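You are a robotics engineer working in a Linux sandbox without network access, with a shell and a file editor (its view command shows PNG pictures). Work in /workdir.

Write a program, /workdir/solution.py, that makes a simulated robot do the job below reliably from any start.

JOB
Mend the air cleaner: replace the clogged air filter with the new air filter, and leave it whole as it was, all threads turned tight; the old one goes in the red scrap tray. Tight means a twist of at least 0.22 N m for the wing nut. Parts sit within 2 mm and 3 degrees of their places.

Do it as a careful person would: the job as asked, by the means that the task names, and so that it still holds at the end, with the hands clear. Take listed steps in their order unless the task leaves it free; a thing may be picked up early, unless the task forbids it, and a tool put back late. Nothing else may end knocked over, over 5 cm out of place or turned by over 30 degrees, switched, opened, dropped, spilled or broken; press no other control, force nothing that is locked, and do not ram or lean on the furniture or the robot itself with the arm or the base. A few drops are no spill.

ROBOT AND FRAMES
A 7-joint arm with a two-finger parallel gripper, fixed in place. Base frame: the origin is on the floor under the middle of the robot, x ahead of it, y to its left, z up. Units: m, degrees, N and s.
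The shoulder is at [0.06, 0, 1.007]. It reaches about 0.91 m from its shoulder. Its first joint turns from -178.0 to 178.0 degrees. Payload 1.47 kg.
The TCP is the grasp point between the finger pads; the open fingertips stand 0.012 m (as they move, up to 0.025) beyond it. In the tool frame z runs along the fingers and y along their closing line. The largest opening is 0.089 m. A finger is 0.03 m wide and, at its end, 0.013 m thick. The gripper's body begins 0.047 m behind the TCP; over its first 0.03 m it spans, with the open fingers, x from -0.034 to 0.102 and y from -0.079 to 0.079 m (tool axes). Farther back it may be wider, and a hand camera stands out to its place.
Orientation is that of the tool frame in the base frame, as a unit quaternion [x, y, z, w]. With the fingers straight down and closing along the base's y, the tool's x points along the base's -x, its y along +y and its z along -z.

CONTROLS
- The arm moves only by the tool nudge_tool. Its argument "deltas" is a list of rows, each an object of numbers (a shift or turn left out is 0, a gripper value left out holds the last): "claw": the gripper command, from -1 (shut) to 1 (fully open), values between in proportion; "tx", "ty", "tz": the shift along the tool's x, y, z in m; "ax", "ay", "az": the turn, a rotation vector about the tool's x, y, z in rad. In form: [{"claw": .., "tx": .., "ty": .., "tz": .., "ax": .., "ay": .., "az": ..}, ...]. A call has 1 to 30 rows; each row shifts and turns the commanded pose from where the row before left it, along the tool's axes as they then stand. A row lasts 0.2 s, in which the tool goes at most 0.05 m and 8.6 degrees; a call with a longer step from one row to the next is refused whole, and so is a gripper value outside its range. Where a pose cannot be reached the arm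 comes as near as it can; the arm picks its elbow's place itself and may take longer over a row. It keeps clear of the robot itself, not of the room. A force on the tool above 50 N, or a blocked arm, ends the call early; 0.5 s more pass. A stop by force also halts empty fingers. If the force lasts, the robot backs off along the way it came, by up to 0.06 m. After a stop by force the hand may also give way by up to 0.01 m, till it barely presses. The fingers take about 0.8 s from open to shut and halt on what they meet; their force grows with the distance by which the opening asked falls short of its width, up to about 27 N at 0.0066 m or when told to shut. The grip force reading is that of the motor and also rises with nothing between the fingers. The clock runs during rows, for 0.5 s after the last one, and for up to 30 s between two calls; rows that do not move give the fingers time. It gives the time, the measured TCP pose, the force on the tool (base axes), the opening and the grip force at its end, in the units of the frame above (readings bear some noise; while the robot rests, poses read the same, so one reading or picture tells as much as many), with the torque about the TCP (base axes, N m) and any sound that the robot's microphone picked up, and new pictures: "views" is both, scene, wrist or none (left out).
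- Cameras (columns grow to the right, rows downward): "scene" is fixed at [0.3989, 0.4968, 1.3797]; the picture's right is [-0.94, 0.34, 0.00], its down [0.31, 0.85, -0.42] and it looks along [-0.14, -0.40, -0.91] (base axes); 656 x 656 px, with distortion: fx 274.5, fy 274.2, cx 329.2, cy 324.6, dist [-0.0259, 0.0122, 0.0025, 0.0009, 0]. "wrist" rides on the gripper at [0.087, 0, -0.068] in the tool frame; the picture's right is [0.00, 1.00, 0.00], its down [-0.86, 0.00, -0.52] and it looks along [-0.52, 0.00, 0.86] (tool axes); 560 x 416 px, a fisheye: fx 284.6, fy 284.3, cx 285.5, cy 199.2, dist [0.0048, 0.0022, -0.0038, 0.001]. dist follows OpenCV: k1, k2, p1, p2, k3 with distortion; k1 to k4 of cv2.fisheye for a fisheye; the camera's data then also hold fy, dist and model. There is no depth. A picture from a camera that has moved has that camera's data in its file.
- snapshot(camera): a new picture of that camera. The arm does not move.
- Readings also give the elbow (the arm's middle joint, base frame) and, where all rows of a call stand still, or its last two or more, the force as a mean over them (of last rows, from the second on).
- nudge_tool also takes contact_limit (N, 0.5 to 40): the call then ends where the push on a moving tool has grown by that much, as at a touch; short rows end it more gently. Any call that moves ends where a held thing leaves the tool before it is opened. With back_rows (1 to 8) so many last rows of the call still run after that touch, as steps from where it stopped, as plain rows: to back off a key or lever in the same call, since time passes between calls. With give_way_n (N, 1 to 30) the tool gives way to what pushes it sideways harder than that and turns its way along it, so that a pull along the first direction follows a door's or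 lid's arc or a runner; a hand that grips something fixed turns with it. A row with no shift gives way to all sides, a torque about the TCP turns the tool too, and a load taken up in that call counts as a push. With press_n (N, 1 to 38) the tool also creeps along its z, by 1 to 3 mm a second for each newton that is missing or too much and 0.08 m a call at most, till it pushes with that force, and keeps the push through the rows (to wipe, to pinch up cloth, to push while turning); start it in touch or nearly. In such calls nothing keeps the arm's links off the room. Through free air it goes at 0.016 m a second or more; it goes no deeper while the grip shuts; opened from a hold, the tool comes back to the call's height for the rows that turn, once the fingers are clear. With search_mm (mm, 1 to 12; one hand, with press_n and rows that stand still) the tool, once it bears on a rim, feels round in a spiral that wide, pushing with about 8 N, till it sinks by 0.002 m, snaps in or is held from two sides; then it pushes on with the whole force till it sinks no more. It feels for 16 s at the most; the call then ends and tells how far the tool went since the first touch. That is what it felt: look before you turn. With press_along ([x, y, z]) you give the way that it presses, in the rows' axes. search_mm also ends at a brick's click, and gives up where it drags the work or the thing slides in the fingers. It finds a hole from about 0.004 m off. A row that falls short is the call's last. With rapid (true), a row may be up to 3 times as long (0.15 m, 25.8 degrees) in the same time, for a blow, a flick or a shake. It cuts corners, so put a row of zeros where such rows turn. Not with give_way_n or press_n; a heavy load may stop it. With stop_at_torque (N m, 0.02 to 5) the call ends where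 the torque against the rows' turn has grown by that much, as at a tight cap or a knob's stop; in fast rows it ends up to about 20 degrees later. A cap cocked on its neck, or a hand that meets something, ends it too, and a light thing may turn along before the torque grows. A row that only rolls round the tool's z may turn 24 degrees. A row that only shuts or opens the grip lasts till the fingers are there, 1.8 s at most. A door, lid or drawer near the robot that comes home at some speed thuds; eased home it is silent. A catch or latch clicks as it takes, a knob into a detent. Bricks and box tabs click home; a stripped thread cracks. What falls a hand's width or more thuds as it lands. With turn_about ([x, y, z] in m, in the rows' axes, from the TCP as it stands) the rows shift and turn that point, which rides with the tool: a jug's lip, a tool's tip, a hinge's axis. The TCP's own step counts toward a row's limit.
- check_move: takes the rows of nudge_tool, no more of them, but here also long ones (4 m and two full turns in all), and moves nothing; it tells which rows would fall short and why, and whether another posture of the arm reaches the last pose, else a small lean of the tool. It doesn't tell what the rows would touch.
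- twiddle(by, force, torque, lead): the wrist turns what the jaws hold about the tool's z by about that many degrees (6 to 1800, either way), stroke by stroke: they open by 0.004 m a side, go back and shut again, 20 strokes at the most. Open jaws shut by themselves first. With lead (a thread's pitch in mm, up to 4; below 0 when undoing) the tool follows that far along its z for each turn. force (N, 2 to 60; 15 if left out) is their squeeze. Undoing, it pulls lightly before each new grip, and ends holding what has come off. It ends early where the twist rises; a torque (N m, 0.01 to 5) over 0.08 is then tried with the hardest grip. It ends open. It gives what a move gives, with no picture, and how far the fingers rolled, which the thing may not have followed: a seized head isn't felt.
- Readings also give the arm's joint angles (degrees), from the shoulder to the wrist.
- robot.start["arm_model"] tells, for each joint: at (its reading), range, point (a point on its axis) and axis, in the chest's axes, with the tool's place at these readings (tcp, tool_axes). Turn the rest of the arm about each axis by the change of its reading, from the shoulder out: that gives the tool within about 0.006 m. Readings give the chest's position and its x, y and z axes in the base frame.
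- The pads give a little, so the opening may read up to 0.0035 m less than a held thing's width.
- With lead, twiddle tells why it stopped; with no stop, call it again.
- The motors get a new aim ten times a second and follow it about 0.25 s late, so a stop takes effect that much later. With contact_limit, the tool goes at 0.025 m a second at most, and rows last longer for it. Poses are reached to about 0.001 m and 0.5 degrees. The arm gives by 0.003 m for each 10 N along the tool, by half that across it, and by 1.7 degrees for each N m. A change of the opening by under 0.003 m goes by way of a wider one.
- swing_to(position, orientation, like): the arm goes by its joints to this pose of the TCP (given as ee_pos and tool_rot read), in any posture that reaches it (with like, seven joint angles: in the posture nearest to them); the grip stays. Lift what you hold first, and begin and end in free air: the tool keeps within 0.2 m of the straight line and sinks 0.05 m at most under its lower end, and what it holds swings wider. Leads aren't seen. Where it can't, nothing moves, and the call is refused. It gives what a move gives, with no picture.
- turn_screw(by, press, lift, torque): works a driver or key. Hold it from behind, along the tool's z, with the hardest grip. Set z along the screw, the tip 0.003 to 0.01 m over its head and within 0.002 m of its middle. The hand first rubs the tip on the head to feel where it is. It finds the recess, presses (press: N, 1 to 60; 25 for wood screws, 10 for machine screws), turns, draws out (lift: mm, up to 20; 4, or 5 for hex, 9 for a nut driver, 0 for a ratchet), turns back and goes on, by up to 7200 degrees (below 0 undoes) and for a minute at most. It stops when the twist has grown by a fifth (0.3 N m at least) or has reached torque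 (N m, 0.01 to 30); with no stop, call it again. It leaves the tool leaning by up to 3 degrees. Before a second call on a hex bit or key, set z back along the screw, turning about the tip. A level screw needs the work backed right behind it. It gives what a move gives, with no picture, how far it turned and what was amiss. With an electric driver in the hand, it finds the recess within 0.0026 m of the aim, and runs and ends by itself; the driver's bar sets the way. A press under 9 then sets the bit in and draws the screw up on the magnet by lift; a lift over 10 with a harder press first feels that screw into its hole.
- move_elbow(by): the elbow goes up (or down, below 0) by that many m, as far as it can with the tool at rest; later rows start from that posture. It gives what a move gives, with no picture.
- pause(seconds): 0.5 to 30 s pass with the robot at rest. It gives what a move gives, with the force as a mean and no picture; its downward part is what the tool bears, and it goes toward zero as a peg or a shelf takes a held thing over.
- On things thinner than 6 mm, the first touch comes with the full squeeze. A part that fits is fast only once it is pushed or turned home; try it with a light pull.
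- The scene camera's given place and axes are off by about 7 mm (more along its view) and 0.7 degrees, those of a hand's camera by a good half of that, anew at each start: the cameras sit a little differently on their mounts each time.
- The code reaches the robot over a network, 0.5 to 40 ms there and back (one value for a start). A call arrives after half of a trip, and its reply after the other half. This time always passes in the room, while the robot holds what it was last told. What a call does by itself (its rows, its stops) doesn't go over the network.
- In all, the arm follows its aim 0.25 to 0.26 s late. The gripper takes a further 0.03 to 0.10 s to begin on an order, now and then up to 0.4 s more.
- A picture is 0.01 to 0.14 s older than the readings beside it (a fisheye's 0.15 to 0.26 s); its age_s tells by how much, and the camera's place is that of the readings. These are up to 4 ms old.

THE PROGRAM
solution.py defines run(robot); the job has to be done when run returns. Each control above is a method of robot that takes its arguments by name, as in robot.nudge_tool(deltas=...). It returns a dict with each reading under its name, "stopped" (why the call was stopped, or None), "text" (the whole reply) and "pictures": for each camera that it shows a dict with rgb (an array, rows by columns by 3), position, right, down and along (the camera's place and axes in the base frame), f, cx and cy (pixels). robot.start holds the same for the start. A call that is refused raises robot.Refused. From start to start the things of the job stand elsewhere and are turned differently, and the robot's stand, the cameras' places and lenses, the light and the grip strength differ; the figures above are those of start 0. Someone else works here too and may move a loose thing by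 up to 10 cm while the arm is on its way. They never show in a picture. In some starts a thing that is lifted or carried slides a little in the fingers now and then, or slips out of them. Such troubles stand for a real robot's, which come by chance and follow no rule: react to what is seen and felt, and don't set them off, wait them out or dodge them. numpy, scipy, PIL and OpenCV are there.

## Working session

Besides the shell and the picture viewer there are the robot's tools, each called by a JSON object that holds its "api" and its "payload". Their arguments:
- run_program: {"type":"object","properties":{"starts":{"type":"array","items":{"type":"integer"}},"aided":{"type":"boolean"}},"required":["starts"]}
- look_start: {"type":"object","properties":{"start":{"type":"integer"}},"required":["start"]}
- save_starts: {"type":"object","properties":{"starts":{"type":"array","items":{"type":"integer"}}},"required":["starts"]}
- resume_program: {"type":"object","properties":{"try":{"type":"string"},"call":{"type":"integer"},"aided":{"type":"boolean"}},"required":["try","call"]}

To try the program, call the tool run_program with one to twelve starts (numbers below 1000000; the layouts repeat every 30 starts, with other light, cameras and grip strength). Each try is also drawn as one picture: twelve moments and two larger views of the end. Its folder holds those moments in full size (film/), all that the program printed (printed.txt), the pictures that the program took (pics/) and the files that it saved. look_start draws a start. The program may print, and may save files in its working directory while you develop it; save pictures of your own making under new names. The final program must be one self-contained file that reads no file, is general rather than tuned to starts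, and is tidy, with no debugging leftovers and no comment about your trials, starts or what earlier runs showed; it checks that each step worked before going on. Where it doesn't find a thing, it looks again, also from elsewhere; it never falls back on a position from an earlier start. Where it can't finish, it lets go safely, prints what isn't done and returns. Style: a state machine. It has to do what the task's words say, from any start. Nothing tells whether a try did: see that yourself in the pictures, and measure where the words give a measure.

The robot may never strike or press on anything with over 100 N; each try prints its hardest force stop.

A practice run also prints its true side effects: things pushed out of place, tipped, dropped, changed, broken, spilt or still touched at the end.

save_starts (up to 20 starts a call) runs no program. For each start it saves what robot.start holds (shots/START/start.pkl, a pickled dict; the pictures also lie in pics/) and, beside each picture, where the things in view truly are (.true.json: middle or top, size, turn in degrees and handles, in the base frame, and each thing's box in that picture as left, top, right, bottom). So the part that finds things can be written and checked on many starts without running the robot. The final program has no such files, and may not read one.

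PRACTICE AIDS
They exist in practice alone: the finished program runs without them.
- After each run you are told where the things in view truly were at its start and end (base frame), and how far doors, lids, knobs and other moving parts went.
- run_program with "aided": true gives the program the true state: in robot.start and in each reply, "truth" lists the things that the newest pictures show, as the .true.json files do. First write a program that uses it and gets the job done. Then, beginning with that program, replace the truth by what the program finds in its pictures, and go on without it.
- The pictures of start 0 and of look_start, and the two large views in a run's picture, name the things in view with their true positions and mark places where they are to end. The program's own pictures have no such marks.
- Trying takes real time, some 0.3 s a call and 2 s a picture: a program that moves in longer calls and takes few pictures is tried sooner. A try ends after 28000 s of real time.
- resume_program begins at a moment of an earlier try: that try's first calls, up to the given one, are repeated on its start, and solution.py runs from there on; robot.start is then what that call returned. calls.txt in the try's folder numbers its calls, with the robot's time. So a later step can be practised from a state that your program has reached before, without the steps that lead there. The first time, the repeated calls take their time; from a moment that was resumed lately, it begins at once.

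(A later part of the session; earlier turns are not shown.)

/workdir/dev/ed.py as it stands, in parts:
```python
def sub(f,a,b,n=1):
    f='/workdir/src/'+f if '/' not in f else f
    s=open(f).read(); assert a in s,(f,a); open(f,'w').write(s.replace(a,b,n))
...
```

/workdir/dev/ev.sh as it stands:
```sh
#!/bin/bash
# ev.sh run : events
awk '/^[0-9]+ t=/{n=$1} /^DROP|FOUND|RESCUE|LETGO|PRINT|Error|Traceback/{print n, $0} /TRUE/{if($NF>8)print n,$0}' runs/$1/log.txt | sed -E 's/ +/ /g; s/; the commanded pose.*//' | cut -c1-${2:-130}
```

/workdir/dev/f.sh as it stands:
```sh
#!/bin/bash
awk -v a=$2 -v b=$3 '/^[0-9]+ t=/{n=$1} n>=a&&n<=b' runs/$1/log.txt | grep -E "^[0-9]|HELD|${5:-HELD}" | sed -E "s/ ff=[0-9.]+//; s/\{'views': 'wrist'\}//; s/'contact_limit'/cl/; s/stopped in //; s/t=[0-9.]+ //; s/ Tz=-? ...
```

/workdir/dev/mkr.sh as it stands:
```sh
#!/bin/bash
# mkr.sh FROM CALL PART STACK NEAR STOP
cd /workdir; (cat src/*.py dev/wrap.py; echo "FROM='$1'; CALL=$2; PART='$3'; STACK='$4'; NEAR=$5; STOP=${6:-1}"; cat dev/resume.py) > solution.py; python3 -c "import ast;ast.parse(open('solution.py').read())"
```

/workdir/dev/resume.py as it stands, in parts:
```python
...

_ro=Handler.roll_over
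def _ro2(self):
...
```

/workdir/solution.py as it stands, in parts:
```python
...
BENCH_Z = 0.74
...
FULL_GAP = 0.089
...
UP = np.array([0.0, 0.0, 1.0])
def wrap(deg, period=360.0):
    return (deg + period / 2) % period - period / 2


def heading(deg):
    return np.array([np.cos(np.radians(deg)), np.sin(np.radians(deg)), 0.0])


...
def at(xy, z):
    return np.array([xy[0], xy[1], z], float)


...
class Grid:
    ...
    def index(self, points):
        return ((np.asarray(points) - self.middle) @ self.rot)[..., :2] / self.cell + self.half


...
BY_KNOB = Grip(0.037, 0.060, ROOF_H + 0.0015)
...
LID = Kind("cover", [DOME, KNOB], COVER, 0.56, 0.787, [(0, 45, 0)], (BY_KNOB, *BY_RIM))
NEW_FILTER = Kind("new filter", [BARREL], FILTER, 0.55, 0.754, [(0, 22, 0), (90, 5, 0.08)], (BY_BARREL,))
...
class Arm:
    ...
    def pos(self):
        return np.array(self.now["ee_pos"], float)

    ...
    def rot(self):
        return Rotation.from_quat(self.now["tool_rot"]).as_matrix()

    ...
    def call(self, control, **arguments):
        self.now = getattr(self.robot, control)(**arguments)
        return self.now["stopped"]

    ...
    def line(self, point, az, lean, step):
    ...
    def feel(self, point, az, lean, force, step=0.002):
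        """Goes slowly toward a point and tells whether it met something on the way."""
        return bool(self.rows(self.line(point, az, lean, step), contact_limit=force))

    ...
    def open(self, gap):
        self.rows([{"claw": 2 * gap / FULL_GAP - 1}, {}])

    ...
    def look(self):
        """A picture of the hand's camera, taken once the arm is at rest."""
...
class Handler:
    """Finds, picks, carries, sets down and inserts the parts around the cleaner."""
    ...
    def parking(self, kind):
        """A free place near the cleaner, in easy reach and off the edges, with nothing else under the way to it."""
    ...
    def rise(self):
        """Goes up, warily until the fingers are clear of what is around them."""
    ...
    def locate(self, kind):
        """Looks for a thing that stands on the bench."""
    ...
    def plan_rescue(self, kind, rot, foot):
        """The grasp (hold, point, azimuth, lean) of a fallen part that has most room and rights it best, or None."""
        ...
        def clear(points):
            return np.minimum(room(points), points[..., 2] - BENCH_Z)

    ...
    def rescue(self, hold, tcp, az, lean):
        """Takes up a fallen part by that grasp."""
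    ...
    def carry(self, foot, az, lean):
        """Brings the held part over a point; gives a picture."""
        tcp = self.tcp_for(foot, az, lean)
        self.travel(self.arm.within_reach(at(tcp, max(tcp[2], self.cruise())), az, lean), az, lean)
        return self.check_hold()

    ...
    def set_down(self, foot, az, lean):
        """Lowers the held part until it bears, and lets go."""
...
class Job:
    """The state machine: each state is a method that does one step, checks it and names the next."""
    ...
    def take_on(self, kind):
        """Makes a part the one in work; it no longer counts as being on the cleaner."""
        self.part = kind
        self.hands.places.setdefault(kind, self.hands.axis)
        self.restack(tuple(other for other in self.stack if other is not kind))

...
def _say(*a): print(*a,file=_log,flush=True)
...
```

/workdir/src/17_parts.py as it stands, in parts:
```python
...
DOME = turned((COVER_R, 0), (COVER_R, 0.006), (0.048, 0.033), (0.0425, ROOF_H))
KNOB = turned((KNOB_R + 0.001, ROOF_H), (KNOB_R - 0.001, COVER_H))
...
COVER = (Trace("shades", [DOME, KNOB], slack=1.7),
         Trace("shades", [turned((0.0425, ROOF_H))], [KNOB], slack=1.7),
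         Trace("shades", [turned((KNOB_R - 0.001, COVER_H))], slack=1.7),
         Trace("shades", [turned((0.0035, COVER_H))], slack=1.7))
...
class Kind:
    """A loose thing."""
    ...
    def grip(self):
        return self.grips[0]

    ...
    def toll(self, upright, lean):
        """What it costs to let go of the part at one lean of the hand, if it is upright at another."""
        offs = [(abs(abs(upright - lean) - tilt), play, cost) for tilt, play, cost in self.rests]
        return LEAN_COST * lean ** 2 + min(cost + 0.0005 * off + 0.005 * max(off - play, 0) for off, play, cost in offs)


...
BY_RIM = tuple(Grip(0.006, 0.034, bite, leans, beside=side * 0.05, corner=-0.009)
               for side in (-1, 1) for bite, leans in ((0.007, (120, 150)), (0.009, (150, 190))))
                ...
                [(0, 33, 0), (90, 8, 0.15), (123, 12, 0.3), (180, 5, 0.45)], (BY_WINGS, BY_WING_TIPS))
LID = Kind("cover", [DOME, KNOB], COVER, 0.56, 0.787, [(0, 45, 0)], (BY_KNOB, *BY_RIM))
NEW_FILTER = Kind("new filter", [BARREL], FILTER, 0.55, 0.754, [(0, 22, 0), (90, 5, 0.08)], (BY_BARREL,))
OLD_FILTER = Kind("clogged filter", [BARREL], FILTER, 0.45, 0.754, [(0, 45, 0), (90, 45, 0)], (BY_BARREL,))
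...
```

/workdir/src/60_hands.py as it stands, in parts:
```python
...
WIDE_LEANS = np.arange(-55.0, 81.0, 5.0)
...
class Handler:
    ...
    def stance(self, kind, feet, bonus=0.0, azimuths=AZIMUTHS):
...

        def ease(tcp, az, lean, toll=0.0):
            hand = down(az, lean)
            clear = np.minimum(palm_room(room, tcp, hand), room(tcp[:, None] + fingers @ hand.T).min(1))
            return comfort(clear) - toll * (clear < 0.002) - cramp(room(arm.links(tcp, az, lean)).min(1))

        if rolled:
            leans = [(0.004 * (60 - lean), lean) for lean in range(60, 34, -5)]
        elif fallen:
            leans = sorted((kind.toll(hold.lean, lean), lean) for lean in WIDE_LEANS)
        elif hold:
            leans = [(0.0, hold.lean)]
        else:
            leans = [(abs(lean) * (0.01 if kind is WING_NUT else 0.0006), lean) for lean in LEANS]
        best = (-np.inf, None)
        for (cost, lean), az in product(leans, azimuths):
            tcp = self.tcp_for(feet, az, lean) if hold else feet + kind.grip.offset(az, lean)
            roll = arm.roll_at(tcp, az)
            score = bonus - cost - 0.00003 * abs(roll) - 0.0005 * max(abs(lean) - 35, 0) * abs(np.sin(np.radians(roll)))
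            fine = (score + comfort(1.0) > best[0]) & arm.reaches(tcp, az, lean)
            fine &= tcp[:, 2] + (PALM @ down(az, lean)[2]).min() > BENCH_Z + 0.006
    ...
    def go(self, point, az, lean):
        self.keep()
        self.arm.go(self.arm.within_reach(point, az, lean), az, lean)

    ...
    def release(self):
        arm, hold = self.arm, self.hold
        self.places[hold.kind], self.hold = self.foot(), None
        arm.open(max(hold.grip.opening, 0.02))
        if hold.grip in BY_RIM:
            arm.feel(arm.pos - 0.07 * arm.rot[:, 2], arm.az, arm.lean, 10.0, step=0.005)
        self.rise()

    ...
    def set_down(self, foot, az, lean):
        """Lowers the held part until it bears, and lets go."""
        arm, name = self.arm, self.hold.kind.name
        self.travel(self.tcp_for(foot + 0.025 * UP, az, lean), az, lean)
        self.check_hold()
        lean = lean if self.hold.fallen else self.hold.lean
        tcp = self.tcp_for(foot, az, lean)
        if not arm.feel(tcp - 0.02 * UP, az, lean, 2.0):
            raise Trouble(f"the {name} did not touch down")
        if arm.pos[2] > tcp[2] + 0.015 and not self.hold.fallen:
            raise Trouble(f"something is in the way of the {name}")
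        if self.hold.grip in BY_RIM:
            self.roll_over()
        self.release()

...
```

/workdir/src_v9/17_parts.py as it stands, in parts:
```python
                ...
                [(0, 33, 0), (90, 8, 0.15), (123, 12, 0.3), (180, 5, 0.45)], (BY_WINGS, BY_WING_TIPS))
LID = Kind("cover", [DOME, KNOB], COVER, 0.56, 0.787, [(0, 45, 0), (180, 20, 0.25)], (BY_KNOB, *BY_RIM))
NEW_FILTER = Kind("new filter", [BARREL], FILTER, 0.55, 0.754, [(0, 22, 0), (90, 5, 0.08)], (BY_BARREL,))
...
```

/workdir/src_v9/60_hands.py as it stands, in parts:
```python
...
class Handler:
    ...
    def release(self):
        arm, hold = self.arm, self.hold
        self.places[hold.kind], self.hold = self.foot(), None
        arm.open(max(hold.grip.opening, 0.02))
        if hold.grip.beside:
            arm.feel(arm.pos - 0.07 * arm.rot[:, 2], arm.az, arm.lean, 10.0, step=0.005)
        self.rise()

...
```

```bash
cd /workdir && cut -c1-200 runs/065_start266/log.txt | head -30; head -3 runs/065_start266/calls.txt; sed -n 248,266p runs/065_start266/calls.txt | tr '\n' ';'; ls runs/065_start266/pics | head -20
```

```text
257 t=428.1 _jrun/_rec2/recover/search/look_round/travel/go/go 4  p=[229.0 614.2 939.7] az=74.7 L=-0.2 gap=14.7 ff=0.0 F=[0.3 0.1 -0.1] Tz=0.02 q3=4 q7=1  
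258 t=431.5 _jrun/_rec2/recover/search/look_round/travel/go/go 14  p=[232.1 613.8 941.0] az=-7.8 L=30.2 gap=14.7 ff=0.1 F=[0.3 -0.1 -0.0] Tz=0.02 q3=-20 q7=97  
259 t=433.2 _jrun/_rec2/recover/search/look_round/travel/go/go 6  p=[334.1 654.6 963.6] az=-7.4 L=29.7 gap=14.7 ff=0.1 F=[0.5 0.5 0.2] Tz=0.02 q3=-19 q7=84  
260 t=433.9 _jrun/_rec2/recover/search/look_round/look 1 {'views': 'wrist'} p=[333.9 654.6 963.6] az=-7.4 L=29.7 gap=14.7 ff=0.0 F=[-0.1 -0.2 -0.1] Tz=0.0 q3=-19 q7=84  
   TRUE new air filter [230 614 789] yaw 150.0 tilt 0
   TRUE air cleaner cover [441 656 768] yaw -178.0 tilt 0
   TRUE wing nut [350 616 749] yaw -150.0 tilt 0
   TRUE red scrap tray [27 603 756] yaw 163.0 tilt 0
261 t=437.1 _jrun/_rec2/recover/search/look_round/go/go 13  p=[360.6 719.8 966.3] az=67.0 L=24.1 gap=14.7 ff=0.0 F=[0.4 0.1 0.2] Tz=0.03 q3=8 q7=3  
262 t=437.8 _jrun/_rec2/recover/search/look_round/look 1 {'views': 'wrist'} p=[360.6 719.7 966.3] az=67.0 L=24.1 gap=14.7 ff=0.1 F=[0.2 0.1 0.5] Tz=0.0 q3=8 q7=3  
   TRUE clogged air filter [27 601 779] yaw -180.0 tilt 0
263 t=441.0 _jrun/_rec2/recover/search/look_round/go/go 13  p=[330.9 655.3 964.7] az=142.7 L=29.9 gap=14.7 ff=0.1 F=[-0.2 -0.3 0.5] Tz=0.04 q3=36 q7=-79  
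264 t=441.7 _jrun/_rec2/recover/search/look_round/look 1 {'views': 'wrist'} p=[330.9 655.2 964.7] az=142.7 L=29.9 gap=14.7 ff=0.1 F=[-0.1 -0.0 0.0] Tz=-0.02 q3=36 q7=-79  
   fit find_part/best_standing [0.4409, 0.6568, 0.7399] 0.66
   fit find_part/best_standing [0.4424, 0.6553, 1.9384] 0.84
   fit find_part/best_standing [0.5746, 0.9231, 2.3289] 0.35
   PRINT The air cleaner is mended.
1 0.1 s snapshot
2 3.5 s nudge_tool
3 5.9 s swing_to
248 415.7 s nudge_tool;249 416.4 s nudge_tool;250 418.3 s nudge_tool;251 420.0 s nudge_tool;252 420.7 s nudge_tool;253 423.4 s nudge_tool;254 424.5 s nudge_tool;255 426.0 s nudge_tool;256 426.7 s nudge_tool;257 428.1 s nudge_tool;258 431.5 s nudge_tool;259 433.2 s nudge_tool;260 433.9 s nudge_tool;261 437.1 s nudge_tool;262 437.8 s nudge_tool;263 441.0 s nudge_tool;264 441.7 s nudge_tool;299_wrist.json
299_wrist.png
303_wrist.json
303_wrist.png
305_wrist.json
305_wrist.png
307_wrist.json
307_wrist.png
```

```bash
cd /workdir && cat > dev/overturn.py <<'E'

# ---- practice: lay the cover on its back on purpose
def _overturn(job):
    h=job.hands; rests,grips=LID.rests,LID.grips; pose=h.locate(LID)
    LID.rests,LID.grips=[(80,2,0)],(BY_KNOB,)
    try:
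        h.bench.things.pop(LID,None); h.rescue(*h.plan_rescue(LID,np.eye(3),at(pose,BENCH_Z)))
        foot,az,lean=h.parking(LID); h.carry(foot,az,lean); rel=Handler.release
        def r2(self):
            arm=self.arm; _say('   OVERTURN',round(arm.lean),round(self.hold.lean)); self.places[LID],self.hold=self.foot(),None; arm.open(0.07)
            arm.feel(arm.pos-0.07*arm.rot[:,2],arm.az,arm.lean,10.0,step=0.005); self.rise()
        Handler.release=r2
        try: h.set_down(foot,az,lean)
        finally: Handler.release=rel
    finally: LID.rests,LID.grips=rests,grips
    h.tried[LID].clear()
_flips=[FLIPS]
def _fit_cover(self):
    if _flips[0]==0: return 'done'
    _flips[0]-=1; self.take_on(LID); _overturn(self); return 'recover'
_recov=Job.recover; _rc=[0]
def _recov2(self):
    _rc[0]+=1
    if _rc[0]>MAXREC: return 'done'
    return _recov(self)
_ro=Handler.roll_over
def _ro2(self):
    self.arm.look(); _ro(self); _say('   ROLLED',self.arm.now['text'][-200:].replace('\n',' ')); self.arm.look()
Handler.roll_over=_ro2
E
python3 - <<'E'
s=open('/workdir/dev/resume.py').read(); s=s[:s.index("_ro=Handler.roll_over")]; open('/workdir/dev/resume.py','w').write(s)
E
cat > dev/mko.sh <<'E'
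#!/bin/bash
# mko.sh FLIPS MAXREC : resume 266 and overturn the cover
cd /workdir; dev/mkr.sh 064_start266 256 LID "(NEW_FILTER,)" "[0.44,0.656,0]" 0
(echo "FLIPS=$1; MAXREC=$2"; cat dev/overturn.py; echo "Job.fit_cover=_fit_cover; Job.recover=_recov2") >> solution.py
E
chmod +x dev/mko.sh; dev/mko.sh 1 4; sed -i 's/DROP|FOUND/DROP|OVERTURN|ROLLED|FOUND/' dev/ev.sh
```

```text
(no output)
```

{"api": "resume_program", "payload": {"try": "063_start266", "call": 256, "aided": true}}

```text
start 266: the program ran to its end; ended at 848 s after 169 calls; force stops 0; side effects: none; picture: runs/066_start266/film.png
truly, at the start (base frame, m): new air filter middle [0.454, 0.548, 0.775], turned 150.0 degrees; air cleaner cover middle [0.23, 0.615, 0.814], turned 180.0 degrees; wing nut middle [0.23, 0.615, 0.851], turned 180.0 degrees; scrap top [0.027, 0.603, 0.744], turned 163.0 degrees; red scrap tray middle [0.027, 0.603, 0.756], turned 163.0 degrees; air cleaner leaflet middle [0.239, 0.384, 0.873], turned -179.0 degrees
truly, at the end (base frame, m): new air filter middle [0.23, 0.614, 0.789], turned 150.0 degrees; air cleaner cover middle [0.515, 0.692, 0.767], turned 25.0 degrees; wing nut middle [0.35, 0.616, 0.749], turned -150.0 degrees; oil plunger middle [0.594, 0.68, 0.756], turned 180.0 degrees; short socket wrench middle [0.62, 0.55, 0.807], turned -90.0 degrees; air cleaner leaflet middle [0.239, 0.384, 0.873], turned -179.0 degrees; rotor screw middle [0.632, 0.68, 0.755], turned 180.0 degrees; rotor screw middle [0.668, 0.68, 0.755], turned 180.0 degrees; red scrap tray middle [0.027, 0.603, 0.756], turned 163.0 degrees; rotor screw middle [0.704, 0.68, 0.755], turned 180.0 degrees
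The air cleaner is mended.
```

```bash
cd /workdir && dev/ev.sh $(ls runs | tail -1) 250
```

```text
276 RESCUE cover grip 0 against 50 lean 50 gap 38.3
287 OVERTURN -30 50
296 TRUE air cleaner cover [417 679 767] yaw 43.0 tilt 180
300 FOUND cover [417 679 768] tilt 180 toward -37 merit 0.74 from axis 198
306 FOUND cover [417 680 768] tilt 180 toward 165 merit 0.75 from axis 198
317 RESCUE cover grip 1 against 145 lean -35 gap 9.5
320 TRUE air cleaner cover [416 680 929] yaw 45.0 tilt 173
325 TRUE air cleaner cover [510 666 955] yaw 101.0 tilt 95
328 TRUE air cleaner cover [511 666 818] yaw 101.0 tilt 93
330 TRUE air cleaner cover [512 667 791] yaw 101.0 tilt 93
331 ROLLED ] elbow: [0.1291, 0.2607, 1.133] joints allow a turn about the tool's z of: [70.0, -290.0] chest position: [0.0002, -0.0, 1.0069] chest axes: [[1.0, 0.0, 0.0], [0.0, 1.0, 0.0001], [0.0, -0.0001, 1.0]]
332 TRUE air cleaner cover [471 667 791] yaw 99.0 tilt 91
332 LETGO lean 51 of 145
339 TRUE air cleaner cover [519 676 767] yaw 127.0 tilt 180
343 FOUND cover [519 677 768] tilt 180 toward -12 merit 0.64 from axis 296
349 FOUND cover [519 676 768] tilt 180 toward 69 merit 0.63 from axis 295
360 RESCUE cover grip 3 against 130 lean -50 gap 9.4
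363 TRUE air cleaner cover [514 676 926] yaw 131.0 tilt 175
368 TRUE air cleaner cover [485 679 964] yaw -70.0 tilt 83
371 TRUE air cleaner cover [488 680 822] yaw -70.0 tilt 82
373 TRUE air cleaner cover [488 680 794] yaw -70.0 tilt 82
374 ROLLED [0.0945, 0.2744, 1.1144] joints allow a turn about the tool's z of: [150.0, -280.0] chest position: [0.0001, -0.0, 1.0069] chest axes: [[1.0, 0.0, 0.0001], [0.0, 1.0, 0.0001], [-0.0001, -0.0001, 1.0]]
375 TRUE air cleaner cover [462 666 795] yaw -70.0 tilt 81
375 LETGO lean 51 of 130
384 TRUE air cleaner cover [508 695 767] yaw -106.0 tilt 180
388 FOUND cover [507 696 768] tilt 180 toward 31 merit 0.67 from axis 289
394 FOUND cover [507 696 768] tilt 180 toward -75 merit 0.65 from axis 289
406 RESCUE cover grip 3 against 130 lean -50 gap 9.0
409 TRUE air cleaner cover [505 696 931] yaw -100.0 tilt 174
414 TRUE air cleaner cover [485 678 966] yaw 119.0 tilt 80
417 TRUE air cleaner cover [485 678 825] yaw 119.0 tilt 80
419 TRUE air cleaner cover [486 678 795] yaw 119.0 tilt 80
420 ROLLED [0.0679, 0.284, 1.1003] joints allow a turn about the tool's z of: [150.0, -280.0] chest position: [0.0001, -0.0, 1.0069] chest axes: [[1.0, 0.0, 0.0001], [0.0, 1.0, 0.0001], [-0.0001, -0.0001, 1.0]]
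421 TRUE air cleaner cover [460 665 795] yaw 120.0 tilt 79
421 LETGO lean 51 of 130
425 PRINT The air cleaner is mended.
```

```bash
cd /workdir && dev/f.sh 066_start266 326 334 | cut -c1-230; dev/f.sh 066_start266 371 377 | cut -c1-230; ls runs/066_start266/pics | grep png | tr '\n' ' '
```

```text
326 _recov2/_rec2/recover/park/set_down/travel move_elbow {'by': 0.2} p=[476.9 616.2 964.5] az=0.0 L=50.1 gap=9.1 F=[-0.4 0.4 -1.1] q3=-10 q7=91 
327 _recov2/_rec2/recover/park/set_down/travel/feel 29 {cl: 5.0} p=[476.6 616.2 825.2] az=0.2 L=50.1 gap=8.7 F=[0.2 0.0 -0.5] q3=-13 q7=103 
328 _recov2/_rec2/recover/park/set_down/check_hold/look 1 p=[476.7 616.1 825.4] az=0.2 L=50.1 gap=8.7 F=[0.1 0.0 -1.1] q3=-13 q7=103 
329 _recov2/_rec2/recover/park/set_down/feel 24 {cl: 2.0} p=[478.1 616.4 798.2] az=0.1 L=50.1 gap=8.7 F=[0.3 0.2 -0.3] q3=-13 q7=105 STOP row 17: touch
330 _recov2/_rec2/recover/park/set_down/_ro2/look 1 p=[478.1 616.4 798.2] az=0.1 L=50.1 gap=8.7 F=[0.0 -0.1 0.6] q3=-13 q7=105 
331 _recov2/_rec2/recover/park/set_down/_ro2/roll_over 21 {'press_n': 8.0, 'press_along': [-0.7666526300628046, -0.0026586194583337916, 0.6420565991876108]} p=[436.3 616.
332 _recov2/_rec2/recover/park/set_down/_ro2/look 1 p=[436.2 616.8 796.5] az=-0.2 L=50.7 gap=8.7 F=[1.8 -0.4 6.4] q3=-14 q7=111 
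333 _recov2/_rec2/recover/park/set_down/release/open 2 p=[436.1 616.9 796.7] az=-0.2 L=50.7 gap=33.9 F=[-0.2 0.1 0.2] q3=-14 q7=111 
334 _recov2/_rec2/recover/park/set_down/release/feel 15 {cl: 10.0} p=[378.1 617.8 836.6] az=-0.2 L=50.1 gap=33.9 F=[-0.4 -1.0 0.3] q3=-12 q7=110 
371 _recov2/_rec2/recover/park/set_down/check_hold/look 1 p=[431.6 703.6 823.5] az=30.1 L=50.3 gap=8.8 F=[0.2 0.3 -0.6] q3=-27 q7=80 
372 _recov2/_rec2/recover/park/set_down/feel 23 {cl: 2.0} p=[431.4 704.0 796.3] az=30.1 L=50.1 gap=8.8 F=[-0.9 0.3 0.7] q3=-27 q7=84 STOP row 17: touch
373 _recov2/_rec2/recover/park/set_down/_ro2/look 1 p=[431.4 704.0 796.3] az=30.1 L=50.1 gap=8.8 F=[0.1 -0.1 0.5] q3=-27 q7=84 
374 _recov2/_rec2/recover/park/set_down/_ro2/roll_over 16 {'press_n': 8.0, 'press_along': [-0.7675730569782458, 0.0020190873725076386, 0.6409582868543418]} p=[405.1 689.1
375 _recov2/_rec2/recover/park/set_down/_ro2/look 1 p=[405.0 689.0 794.9] az=30.2 L=51.0 gap=9.1 F=[1.2 0.6 7.8] Tz=0.1 q3=-33 q7=91 
376 _recov2/_rec2/recover/park/set_down/release/open 2 p=[404.8 688.8 795.4] az=30.2 L=51.1 gap=34.1 F=[0.3 0.1 0.1] q3=-33 q7=91 
377 _recov2/_rec2/recover/park/set_down/release/feel 15 {cl: 10.0} p=[355.9 660.6 832.7] az=29.8 L=50.0 gap=34.1 F=[-1.2 0.6 0.5] q3=-37 q7=95 
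300_wrist.png 304_wrist.png 306_wrist.png 308_wrist.png 310_wrist.png 325_wrist.png 329_wrist.png 332_wrist.png 343_wrist.png 345_wrist.png 347_wrist.png 350_wrist.png 352_wrist.png 354_wrist.png 369_wrist.png 374_wrist.png 378_wrist.png 380_wrist.png 382_wrist.png 389_wrist.png 392_wrist.png 394_wrist.png 396_wrist.png 398_wrist.png 400_wrist.png 415_wrist.png 421_wrist.png 424_wrist.png 426_wrist.png 428_wrist.png 438_wrist.png 440_wrist.png 442_wrist.png 444_wrist.png 446_wrist.png 448_wrist.png 464_wrist.png 470_wrist.png 473_wrist.png 475_wrist.png 477_wrist.png 
```

```bash
cd /workdir && cat > dev/exp.py <<'E'

def _tilt(arm):
    arm.look(); return [t['tilt'] for t in arm.now['truth'] if t['name']=='air cleaner cover'][0]
_var=[(None,16),(None,26),(0.0035,12),(0.002,8),(0.002,12),(0.001,6)]
def _ro3(self):
    arm=self.arm; start,az,lean=arm.pos,arm.az,arm.lean; _tilt(arm); gap=arm.gap
    while _var:
        short,P=_var.pop(0)
        if short: arm.call('nudge_tool',deltas=[{'claw':2*(gap-short)/FULL_GAP-1},{},{}]); _tilt(arm)
        rows=arm.line(arm.pos-0.02*heading(az),arm.az,arm.lean,0.002)
        arm.call('nudge_tool',deltas=[{}]*5+rows,press_n=P,press_along=[float(v) for v in -arm.rot[2]])
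        t=_tilt(arm); _say('   ROLLED',short,P,t)
        if t<72:
            rows=arm.line(arm.pos-0.02*heading(az),arm.az,arm.lean,0.002)
            arm.call('nudge_tool',deltas=rows,press_n=P/2,press_along=[float(v) for v in -arm.rot[2]]); t=_tilt(arm); _say('   ROLLED on',short,P,t); return
        if arm.gap<0.003: return
        arm.call('nudge_tool',deltas=arm.line(arm.pos+0.006*UP,az,lean,0.003)+[{}]); arm.call('nudge_tool',deltas=arm.line(at(start,arm.pos[2]),az,lean,0.01)+[{}])
        arm.feel(arm.pos-0.015*UP,az,lean,2.0)
Handler.roll_over=_ro3
E
dev/mko.sh 1 3; cat dev/exp.py >> solution.py
```

```text
(no output)
```

{"api": "resume_program", "payload": {"try": "063_start266", "call": 256, "aided": true}}

```text
start 266: the program ran to its end; ended at 600 s after 76 calls; force stops 0; side effects: none; picture: runs/067_start266/film.png
truly, at the start (base frame, m): new air filter middle [0.454, 0.548, 0.775], turned 150.0 degrees; air cleaner cover middle [0.23, 0.615, 0.814], turned 180.0 degrees; wing nut middle [0.23, 0.615, 0.851], turned 180.0 degrees; scrap top [0.027, 0.603, 0.744], turned 163.0 degrees; red scrap tray middle [0.027, 0.603, 0.756], turned 163.0 degrees; air cleaner leaflet middle [0.239, 0.384, 0.873], turned -179.0 degrees
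truly, at the end (base frame, m): new air filter middle [0.23, 0.614, 0.789], turned 150.0 degrees; air cleaner cover middle [0.469, 0.667, 0.767], turned -179.0 degrees; wing nut middle [0.35, 0.616, 0.749], turned -150.0 degrees; clogged air filter middle [0.027, 0.601, 0.779], turned -180.0 degrees; short socket wrench middle [0.62, 0.55, 0.807], turned -90.0 degrees; oil plunger middle [0.594, 0.68, 0.756], turned 180.0 degrees; rotor screw middle [0.632, 0.68, 0.755], turned 180.0 degrees; air cleaner leaflet middle [0.239, 0.384, 0.873], turned -179.0 degrees; rotor screw middle [0.668, 0.68, 0.755], turned 180.0 degrees; rotor screw middle [0.704, 0.68, 0.755], turned 180.0 degrees
The air cleaner is mended.
```

```bash
cd /workdir && R=$(ls runs | tail -1); dev/ev.sh $R 150; grep -E "_ro3" runs/$R/log.txt | grep -v look | sed -E "s/_recov2[^ ]*_ro3//; s/'press_along': \[[^]]*\]//" | cut -c1-200
```

```text
277 RESCUE cover grip 0 against 50 lean 50 gap 38.0
288 OVERTURN -30 50
296 TRUE air cleaner cover [464 676 787] yaw -109.0 tilt 102
300 FOUND cover [463 678 784] tilt 101 toward -163 merit 0.56 from axis 242
308 RESCUE cover grip 0 against -71 lean 30 gap 38.5
320 LETGO lean -40 of -71
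332 PRINT The air cleaner is mended.
```

```bash
cd /workdir && rm -rf src && cp -r src_v9 src && python3 - <<'E'
exec(open('dev/ed.py').read())
sub('17_parts.py','''LID = Kind("cover", [DOME, KNOB], COVER, 0.56, 0.787, [(0, 45, 0), (180, 20, 0.25)], (BY_KNOB, *BY_RIM))''',
'''LID = Kind("cover", [DOME, KNOB], COVER, 0.56, 0.787,
           [(0, 45, 0), (103, 3, 0.15), (180, 20, 0.3)], (BY_KNOB, *BY_RIM))''')
sub('60_hands.py','''        if fallen:
            leans = sorted((kind.toll(hold.lean, lean), lean) for lean in WIDE_LEANS)
''','''        if fallen:
            exact = [hold.lean - np.copysign(tilt, hold.lean) for tilt, _, _ in kind.rests[1:]]
            leans = exact if hold.grip in BY_RIM else WIDE_LEANS
            leans = sorted((kind.toll(hold.lean, lean), lean) for lean in leans)
''')
sub('60_hands.py','''        if not arm.feel(tcp - 0.02 * UP, az, lean, 2.0):
''','''        if not arm.feel(tcp - 0.02 * UP, az, lean, 8.0 if self.hold.grip in BY_RIM else 2.0):
''')
sub('60_hands.py','''        if hold.grip.beside:
''','''        if hold.grip in BY_RIM:
''')
s=open('dev/overturn.py').read(); s=s[:s.index("_ro=Handler.roll_over")]
s=s.replace("arm.open(0.07)","arm.go(arm.pos+0.014*UP); arm.open(0.08)").replace("[(80,2,0)]","[(90,2,0)]")
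s+='''
_rel3=Handler.release
def _rel4(self):
    rim=self.hold.grip in BY_RIM
    if rim: self.arm.look()
    _rel3(self)
Handler.release=_rel4
'''
open('dev/overturn.py','w').write(s)
E
cat > dev/mko.sh <<'E'
#!/bin/bash
# mko.sh FLIPS MAXREC : overturn the cover once it is parked
cd /workdir; (cat src/*.py dev/wrap.py; echo "FLIPS=$1; MAXREC=$2"; cat dev/overturn.py; echo "Job.scrap_old=_fit_cover; Job.recover=_recov2") > solution.py;  python3 -c "import ast;ast.parse(open('solution.py').read())"
E
dev/mko.sh 2 7
```

```text
(no output)
```

{"api": "run_program", "payload": {"starts": [266,232,210,230], "aided": true}}

```text
start 266: the program ran to its end; ended at 879 s after 400 calls; force stops 0; side effects: none; picture: runs/068_start266/film.png
truly, at the start (base frame, m): new air filter middle [0.454, 0.548, 0.775], turned 150.0 degrees; air cleaner cover middle [0.23, 0.615, 0.814], turned 180.0 degrees; wing nut middle [0.23, 0.615, 0.851], turned 180.0 degrees; scrap top [0.027, 0.603, 0.744], turned 163.0 degrees; red scrap tray middle [0.027, 0.603, 0.756], turned 163.0 degrees; air cleaner leaflet middle [0.239, 0.384, 0.873], turned -179.0 degrees
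truly, at the end (base frame, m): new air filter middle [0.454, 0.548, 0.775], turned 150.0 degrees; air cleaner cover middle [0.483, 0.687, 0.767], turned -137.0 degrees; wing nut middle [0.349, 0.617, 0.749], turned -74.0 degrees; clogged air filter middle [0.23, 0.615, 0.789], turned 180.0 degrees; scrap top [0.027, 0.603, 0.744], turned 163.0 degrees; short socket wrench middle [0.62, 0.55, 0.807], turned -90.0 degrees; oil plunger middle [0.594, 0.68, 0.756], turned 180.0 degrees; rotor screw middle [0.632, 0.68, 0.755], turned 180.0 degrees; air cleaner leaflet middle [0.239, 0.384, 0.873], turned -179.0 degrees; rotor screw middle [0.704, 0.68, 0.755], turned 180.0 degrees; red scrap tray middle [0.027, 0.603, 0.756], turned 163.0 degrees
unscrew: a part slipped out of the fingers
recover: the cover is not in the fingers
The air cleaner is mended.

start 232: the program ran to its end; ended at 590 s after 276 calls; force stops 0; side effects: none; picture: runs/068_start232/film.png
truly, at the start (base frame, m): new air filter middle [0.78, -0.016, 0.775], turned -50.0 degrees; air cleaner cover middle [0.704, 0.166, 0.814], turned 135.0 degrees; wing nut middle [0.704, 0.166, 0.851], turned 135.0 degrees; scrap top [0.529, 0.309, 0.744], turned 134.0 degrees; air cleaner leaflet middle [0.503, 0.037, 0.873], turned 133.0 degrees
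truly, at the end (base frame, m): new air filter middle [0.779, -0.017, 0.775], turned -50.0 degrees; air cleaner cover middle [0.934, 0.015, 0.767], turned -11.0 degrees; wing nut middle [0.618, 0.251, 0.749], turned -45.0 degrees; clogged air filter middle [0.703, 0.166, 0.789], turned 135.0 degrees; scrap top [0.529, 0.309, 0.744], turned 134.0 degrees; short socket wrench middle [0.933, -0.155, 0.807], turned -135.0 degrees; air cleaner leaflet middle [0.503, 0.037, 0.873], turned 133.0 degrees; oil plunger middle [1.007, -0.045, 0.756], turned 135.0 degrees; rotor screw middle [1.034, -0.072, 0.755], turned 135.0 degrees; rotor screw middle [1.059, -0.097, 0.755], turned 135.0 degrees; rotor screw middle [1.085, -0.123, 0.755], turned 135.0 degrees; red scrap tray middle [0.529, 0.309, 0.756], turned 134.0 degrees
recover: the hand cannot get at the cover
recover: the hand cannot get at the cover
recover: the hand cannot get at the cover
recover: the hand cannot get at the cover
recover: the hand cannot get at the cover
recover: the hand cannot get at the cover
The air cleaner is mended.

start 210: the program ran to its end; ended at 1036 s after 446 calls; force stops 0; side effects: none; picture: runs/068_start210/film.png
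truly, at the start (base frame, m): new air filter middle [0.506, 0.442, 0.775], turned -76.0 degrees; air cleaner cover middle [0.585, 0.23, 0.814], turned -90.0 degrees; wing nut middle [0.585, 0.23, 0.851], turned -90.0 degrees; scrap top [0.591, 0.022, 0.744], turned -82.0 degrees; red scrap tray middle [0.591, 0.022, 0.756], turned -82.0 degrees
truly, at the end (base frame, m): new air filter middle [0.506, 0.442, 0.775], turned -76.0 degrees; air cleaner cover middle [0.589, 0.533, 0.767], turned -178.0 degrees; wing nut middle [0.596, 0.39, 0.749], turned -180.0 degrees; clogged air filter middle [0.585, 0.23, 0.789], turned -90.0 degrees; scrap top [0.591, 0.022, 0.744], turned -82.0 degrees; air cleaner leaflet middle [0.793, 0.235, 0.873], turned -90.0 degrees; short socket wrench middle [0.65, 0.62, 0.807], turned 11.0 degrees; oil plunger middle [0.52, 0.594, 0.756], turned -90.0 degrees; rotor screw middle [0.52, 0.632, 0.755], turned -90.0 degrees; red scrap tray middle [0.591, 0.022, 0.756], turned -82.0 degrees
The air cleaner is mended.

start 230: the program ran to its end; ended at 661 s after 301 calls; force stops 0; side effects: none; picture: runs/068_start230/film.png
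truly, at the start (base frame, m): new air filter middle [0.594, -0.424, 0.775], turned 137.0 degrees; air cleaner cover middle [0.615, -0.28, 0.814], turned 90.0 degrees; wing nut middle [0.615, -0.28, 0.851], turned 90.0 degrees; scrap top [0.655, -0.105, 0.744], turned 97.0 degrees; air cleaner leaflet middle [0.394, -0.211, 0.873], turned 92.0 degrees
truly, at the end (base frame, m): new air filter middle [0.59, -0.421, 0.775], turned 135.0 degrees; air cleaner cover middle [0.715, -0.534, 0.767], turned -28.0 degrees; wing nut middle [0.545, -0.172, 0.749], turned -90.0 degrees; clogged air filter middle [0.615, -0.28, 0.789], turned 90.0 degrees; scrap top [0.655, -0.105, 0.744], turned 97.0 degrees; short socket wrench middle [0.55, -0.67, 0.807], turned 180.0 degrees; oil plunger middle [0.68, -0.644, 0.756], turned 90.0 degrees; rotor screw middle [0.68, -0.682, 0.755], turned 90.0 degrees; air cleaner leaflet middle [0.394, -0.211, 0.873], turned 92.0 degrees; rotor screw middle [0.68, -0.718, 0.755], turned 90.0 degrees; rotor screw middle [0.68, -0.754, 0.755], turned 90.0 degrees; red scrap tray middle [0.655, -0.105, 0.756], turned 97.0 degrees
recover: the hand cannot get at the cover
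recover: the hand cannot get at the cover
recover: the hand cannot get at the cover
recover: the hand cannot get at the cover
recover: the hand cannot get at the cover
The air cleaner is mended.
```

```bash
cd /workdir && for R in $(ls runs | tail -4); do echo == $R; dev/ev.sh $R 110 | grep -v "wing nut"; done
```

```text
== 068_start210
150 RESCUE cover grip 0 against -35 lean -35 gap 37.0
161 OVERTURN 55 -35
169 TRUE air cleaner cover [615 478 767] yaw -78.0 tilt 180
173 FOUND cover [615 477 763] tilt 179 toward -158 merit 0.76 from axis 249
179 FOUND cover [616 477 763] tilt 177 toward -53 merit 0.79 from axis 249
188 RESCUE cover grip 1 against -133 lean 45 gap 10.8
191 TRUE air cleaner cover [616 473 929] yaw -73.0 tilt 178
197 TRUE air cleaner cover [625 484 951] yaw 176.0 tilt 104
200 TRUE air cleaner cover [625 483 816] yaw 175.0 tilt 104
202 TRUE air cleaner cover [628 480 787] yaw 172.0 tilt 103
202 LETGO lean -31 of -133
210 TRUE air cleaner cover [625 525 767] yaw 137.0 tilt 180
214 FOUND cover [626 524 763] tilt 178 toward -65 merit 0.79 from axis 298
220 FOUND cover [625 524 768] tilt 180 toward -59 merit 0.73 from axis 297
229 RESCUE cover grip 3 against -135 lean 45 gap 8.7
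232 TRUE air cleaner cover [619 517 927] yaw 136.0 tilt 175
238 TRUE air cleaner cover [626 487 950] yaw -51.0 tilt 103
241 TRUE air cleaner cover [625 485 814] yaw -51.0 tilt 103
243 TRUE air cleaner cover [624 484 787] yaw -50.0 tilt 102
243 LETGO lean -32 of -135
251 TRUE air cleaner cover [627 532 767] yaw -81.0 tilt 180
255 FOUND cover [628 531 764] tilt 177 toward -73 merit 0.78 from axis 304
261 FOUND cover [627 532 768] tilt 180 toward -68 merit 0.73 from axis 305
271 RESCUE cover grip 1 against -135 lean 45 gap 8.7
274 TRUE air cleaner cover [627 530 928] yaw -78.0 tilt 175
280 TRUE air cleaner cover [626 486 950] yaw 179.0 tilt 104
283 TRUE air cleaner cover [626 486 817] yaw 179.0 tilt 103
285 TRUE air cleaner cover [627 486 787] yaw 179.0 tilt 102
285 LETGO lean -32 of -135
293 TRUE air cleaner cover [621 534 767] yaw 149.0 tilt 180
297 FOUND cover [621 533 764] tilt 177 toward -80 merit 0.78 from axis 306
303 FOUND cover [620 534 768] tilt 180 toward -61 merit 0.72 from axis 306
313 RESCUE cover grip 1 against -135 lean 45 gap 9.3
316 TRUE air cleaner cover [618 531 925] yaw 153.0 tilt 177
322 TRUE air cleaner cover [615 517 950] yaw 21.0 tilt 104
325 TRUE air cleaner cover [615 518 817] yaw 20.0 tilt 104
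327 TRUE air cleaner cover [616 516 787] yaw 17.0 tilt 102
327 LETGO lean -32 of -135
335 TRUE air cleaner cover [605 552 771] yaw 43.0 tilt 168
339 FOUND cover [603 549 768] tilt 180 toward 55 merit 0.74 from axis 320
349 RESCUE cover grip 1 against -135 lean 45 gap 9.2
352 TRUE air cleaner cover [605 551 928] yaw 44.0 tilt 169
358 TRUE air cleaner cover [627 474 945] yaw -105.0 tilt 112
361 TRUE air cleaner cover [627 475 811] yaw -104.0 tilt 112
363 TRUE air cleaner cover [628 474 788] yaw -104.0 tilt 107
363 LETGO lean -32 of -135
371 TRUE air cleaner cover [623 524 767] yaw -83.0 tilt 180
375 FOUND cover [624 524 763] tilt 178 toward -91 merit 0.78 from axis 297
381 FOUND cover [623 523 768] tilt 180 toward -65 merit 0.75 from axis 296
389 RESCUE cover grip 2 against 155 lean -25 gap 11.1
392 TRUE air cleaner cover [612 520 929] yaw -77.0 tilt 178
396 TRUE air cleaner cover [627 475 950] yaw 20.0 tilt 104
399 TRUE air cleaner cover [627 474 807] yaw 20.0 tilt 104
401 TRUE air cleaner cover [625 473 787] yaw 16.0 tilt 102
401 LETGO lean 52 of 155
410 TRUE air cleaner cover [654 527 767] yaw 41.0 tilt 180
414 FOUND cover [655 527 763] tilt 178 toward -91 merit 0.8 from axis 305
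420 FOUND cover [654 527 763] tilt 179 toward -114 merit 0.77 from axis 305
428 RESCUE cover grip 3 against -134 lean 45 gap 11.6
431 TRUE air cleaner cover [646 521 931] yaw 36.0 tilt 179
437 TRUE air cleaner cover [596 462 951] yaw 172.0 tilt 104
440 TRUE air cleaner cover [597 461 816] yaw 172.0 tilt 104
442 TRUE air cleaner cover [593 456 787] yaw 178.0 tilt 103
442 LETGO lean -31 of -134
446 PRINT The air cleaner is mended.
== 068_start230
172 RESCUE cover grip 0 against 50 lean 50 gap 38.2
185 OVERTURN -35 50
194 TRUE air cleaner cover [662 -465 767] yaw 176.0 tilt 180
198 FOUND cover [663 -464 768] tilt 180 toward 60 merit 0.66 from axis 190
204 FOUND cover [663 -464 764] tilt 178 toward 108 merit 0.75 from axis 190
213 RESCUE cover grip 2 against 165 lean -14 gap 11.1
216 TRUE air cleaner cover [661 -454 934] yaw -177.0 tilt 179
219 TRUE air cleaner cover [697 -414 932] yaw -179.0 tilt 179
221 TRUE air cleaner cover [698 -415 801] yaw 180.0 tilt 179
223 TRUE air cleaner cover [701 -416 768] yaw -180.0 tilt 179
223 LETGO lean -15 of 165
235 FOUND cover [702 -414 763] tilt 180 toward 66 merit 0.82 from axis 160
244 RESCUE cover grip 3 against -135 lean 45 gap 11.3
247 TRUE air cleaner cover [704 -411 930] yaw 179.0 tilt 179
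253 TRUE air cleaner cover [680 -483 950] yaw 7.0 tilt 104
256 TRUE air cleaner cover [682 -481 818] yaw 8.0 tilt 103
258 TRUE air cleaner cover [682 -478 787] yaw 15.0 tilt 103
258 LETGO lean -32 of -135
266 TRUE air cleaner cover [715 -534 767] yaw -28.0 tilt 180
270 FOUND cover [717 -534 762] tilt 178 toward -52 merit 0.74 from axis 274
276 FOUND cover [717 -534 762] tilt 178 toward -39 merit 0.72 from axis 274
276 PRINT recover: the hand cannot get at the cover
282 FOUND cover [716 -534 763] tilt 178 toward -21 merit 0.71 from axis 273
282 PRINT recover: the hand cannot get at the cover
288 FOUND cover [716 -534 763] tilt 179 toward -27 merit 0.73 from axis 274
288 PRINT recover: the hand cannot get at the cover
294 FOUND cover [716 -534 763] tilt 179 toward -21 merit 0.72 from axis 273
294 PRINT recover: the hand cannot get at the cover
300 FOUND cover [717 -534 763] tilt 178 toward -12 merit 0.72 from axis 273
300 PRINT recover: the hand cannot get at the cover
301 PRINT The air cleaner is mended.
== 068_start232
173 RESCUE cover grip 0 against 45 lean 45 gap 38.7
185 OVERTURN -35 45
194 TRUE air cleaner cover [830 57 767] yaw -161.0 tilt 180
198 FOUND cover [830 58 768] tilt 180 toward -142 merit 0.54 from axis 167
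204 FOUND cover [830 57 768] tilt 180 toward 83 merit 0.58 from axis 167
213 RESCUE cover grip 3 against -135 lean 45 gap 8.8
216 TRUE air cleaner cover [825 61 924] yaw -163.0 tilt 176
222 TRUE air cleaner cover [889 54 951] yaw 35.0 tilt 100
225 TRUE air cleaner cover [887 54 816] yaw 35.0 tilt 100
227 TRUE air cleaner cover [889 55 788] yaw 36.0 tilt 100
227 LETGO lean -32 of -135
235 TRUE air cleaner cover [934 15 767] yaw -11.0 tilt 180
239 FOUND cover [930 15 772] tilt 156 toward -167 merit 0.55 from axis 273
245 FOUND cover [931 14 772] tilt 156 toward -157 merit 0.47 from axis 273
245 PRINT recover: the hand cannot get at the cover
251 FOUND cover [931 14 772] tilt 158 toward -150 merit 0.46 from axis 274
251 PRINT recover: the hand cannot get at the cover
257 FOUND cover [931 15 772] tilt 156 toward -161 merit 0.49 from axis 273
257 PRINT recover: the hand cannot get at the cover
263 FOUND cover [931 15 772] tilt 156 toward -158 merit 0.49 from axis 273
263 PRINT recover: the hand cannot get at the cover
269 FOUND cover [931 15 772] tilt 158 toward -156 merit 0.49 from axis 273
269 PRINT recover: the hand cannot get at the cover
275 FOUND cover [931 15 772] tilt 157 toward -166 merit 0.5 from axis 273
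275 PRINT recover: the hand cannot get at the cover
276 PRINT The air cleaner is mended.
== 068_start266
126 PRINT unscrew: a part slipped out of the fingers
169 RESCUE cover grip 0 against -30 lean -30 gap 38.4
180 OVERTURN 50 -30
190 TRUE air cleaner cover [408 688 767] yaw 175.0 tilt 180
194 FOUND cover [408 689 768] tilt 180 toward -6 merit 0.7 from axis 193
201 FOUND cover [408 689 768] tilt 180 toward -8 merit 0.74 from axis 193
209 RESCUE cover grip 1 against -135 lean 45 gap 9.4
212 TRUE air cleaner cover [405 688 931] yaw 177.0 tilt 174
218 TRUE air cleaner cover [439 676 948] yaw -6.0 tilt 105
221 TRUE air cleaner cover [439 676 814] yaw -8.0 tilt 105
223 TRUE air cleaner cover [439 677 787] yaw -6.0 tilt 102
223 LETGO lean -32 of -135
231 TRUE air cleaner cover [439 677 787] yaw 1.0 tilt 102
235 FOUND cover [440 678 788] tilt 99 toward 24 merit 0.57 from axis 219
243 RESCUE cover grip 1 against 124 lean 25 gap 8.8
246 TRUE air cleaner cover [437 675 948] yaw -13.0 tilt 108
248 TRUE air cleaner cover [439 674 946] yaw -33.0 tilt 111
250 TRUE air cleaner cover [440 674 816] yaw -34.0 tilt 111
252 TRUE air cleaner cover [438 675 786] yaw -35.0 tilt 111
252 LETGO lean 22 of 124
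258 TRUE air cleaner cover [494 687 767] yaw -14.0 tilt 180
262 FOUND cover [485 683 793] tilt 37 toward -159 merit 0.61 from axis 264
268 FOUND cover [494 687 768] tilt 180 toward -176 merit 0.66 from axis 273
276 RESCUE cover grip 1 against -135 lean 45 gap 9.3
279 TRUE air cleaner cover [493 685 929] yaw -13.0 tilt 174
285 TRUE air cleaner cover [434 671 950] yaw 150.0 tilt 103
288 TRUE air cleaner cover [433 672 818] yaw 150.0 tilt 103
290 TRUE air cleaner cover [433 672 787] yaw 150.0 tilt 102
290 LETGO lean -32 of -135
299 TRUE air cleaner cover [481 686 767] yaw -179.0 tilt 180
303 FOUND cover [481 687 768] tilt 180 toward -89 merit 0.68 from axis 261
309 FOUND cover [480 686 768] tilt 180 toward 64 merit 0.66 from axis 260
319 RESCUE cover grip 4 against 145 lean -35 gap 11.6
322 TRUE air cleaner cover [485 682 929] yaw 177.0 tilt 179
326 TRUE air cleaner cover [444 672 950] yaw 0.0 tilt 104
329 TRUE air cleaner cover [444 671 812] yaw 1.0 tilt 103
331 TRUE air cleaner cover [443 672 787] yaw 0.0 tilt 102
331 LETGO lean 42 of 145
341 TRUE air cleaner cover [506 689 767] yaw 27.0 tilt 180
345 FOUND cover [497 684 793] tilt 36 toward -150 merit 0.6 from axis 276
351 FOUND cover [506 689 768] tilt 180 toward 53 merit 0.63 from axis 285
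361 RESCUE cover grip 1 against -135 lean 45 gap 9.3
364 TRUE air cleaner cover [501 687 931] yaw 30.0 tilt 174
370 TRUE air cleaner cover [435 671 951] yaw -97.0 tilt 103
373 TRUE air cleaner cover [436 670 817] yaw -97.0 tilt 104
375 TRUE air cleaner cover [435 672 787] yaw -94.0 tilt 102
375 LETGO lean -32 of -135
384 TRUE air cleaner cover [433 675 787] yaw -91.0 tilt 102
388 FOUND cover [434 676 788] tilt 101 toward 19 merit 0.53 from axis 213
396 RESCUE cover grip 3 against -121 lean -20 gap 0.1
397 PRINT recover: the cover is not in the fingers
400 PRINT The air cleaner is mended.
```

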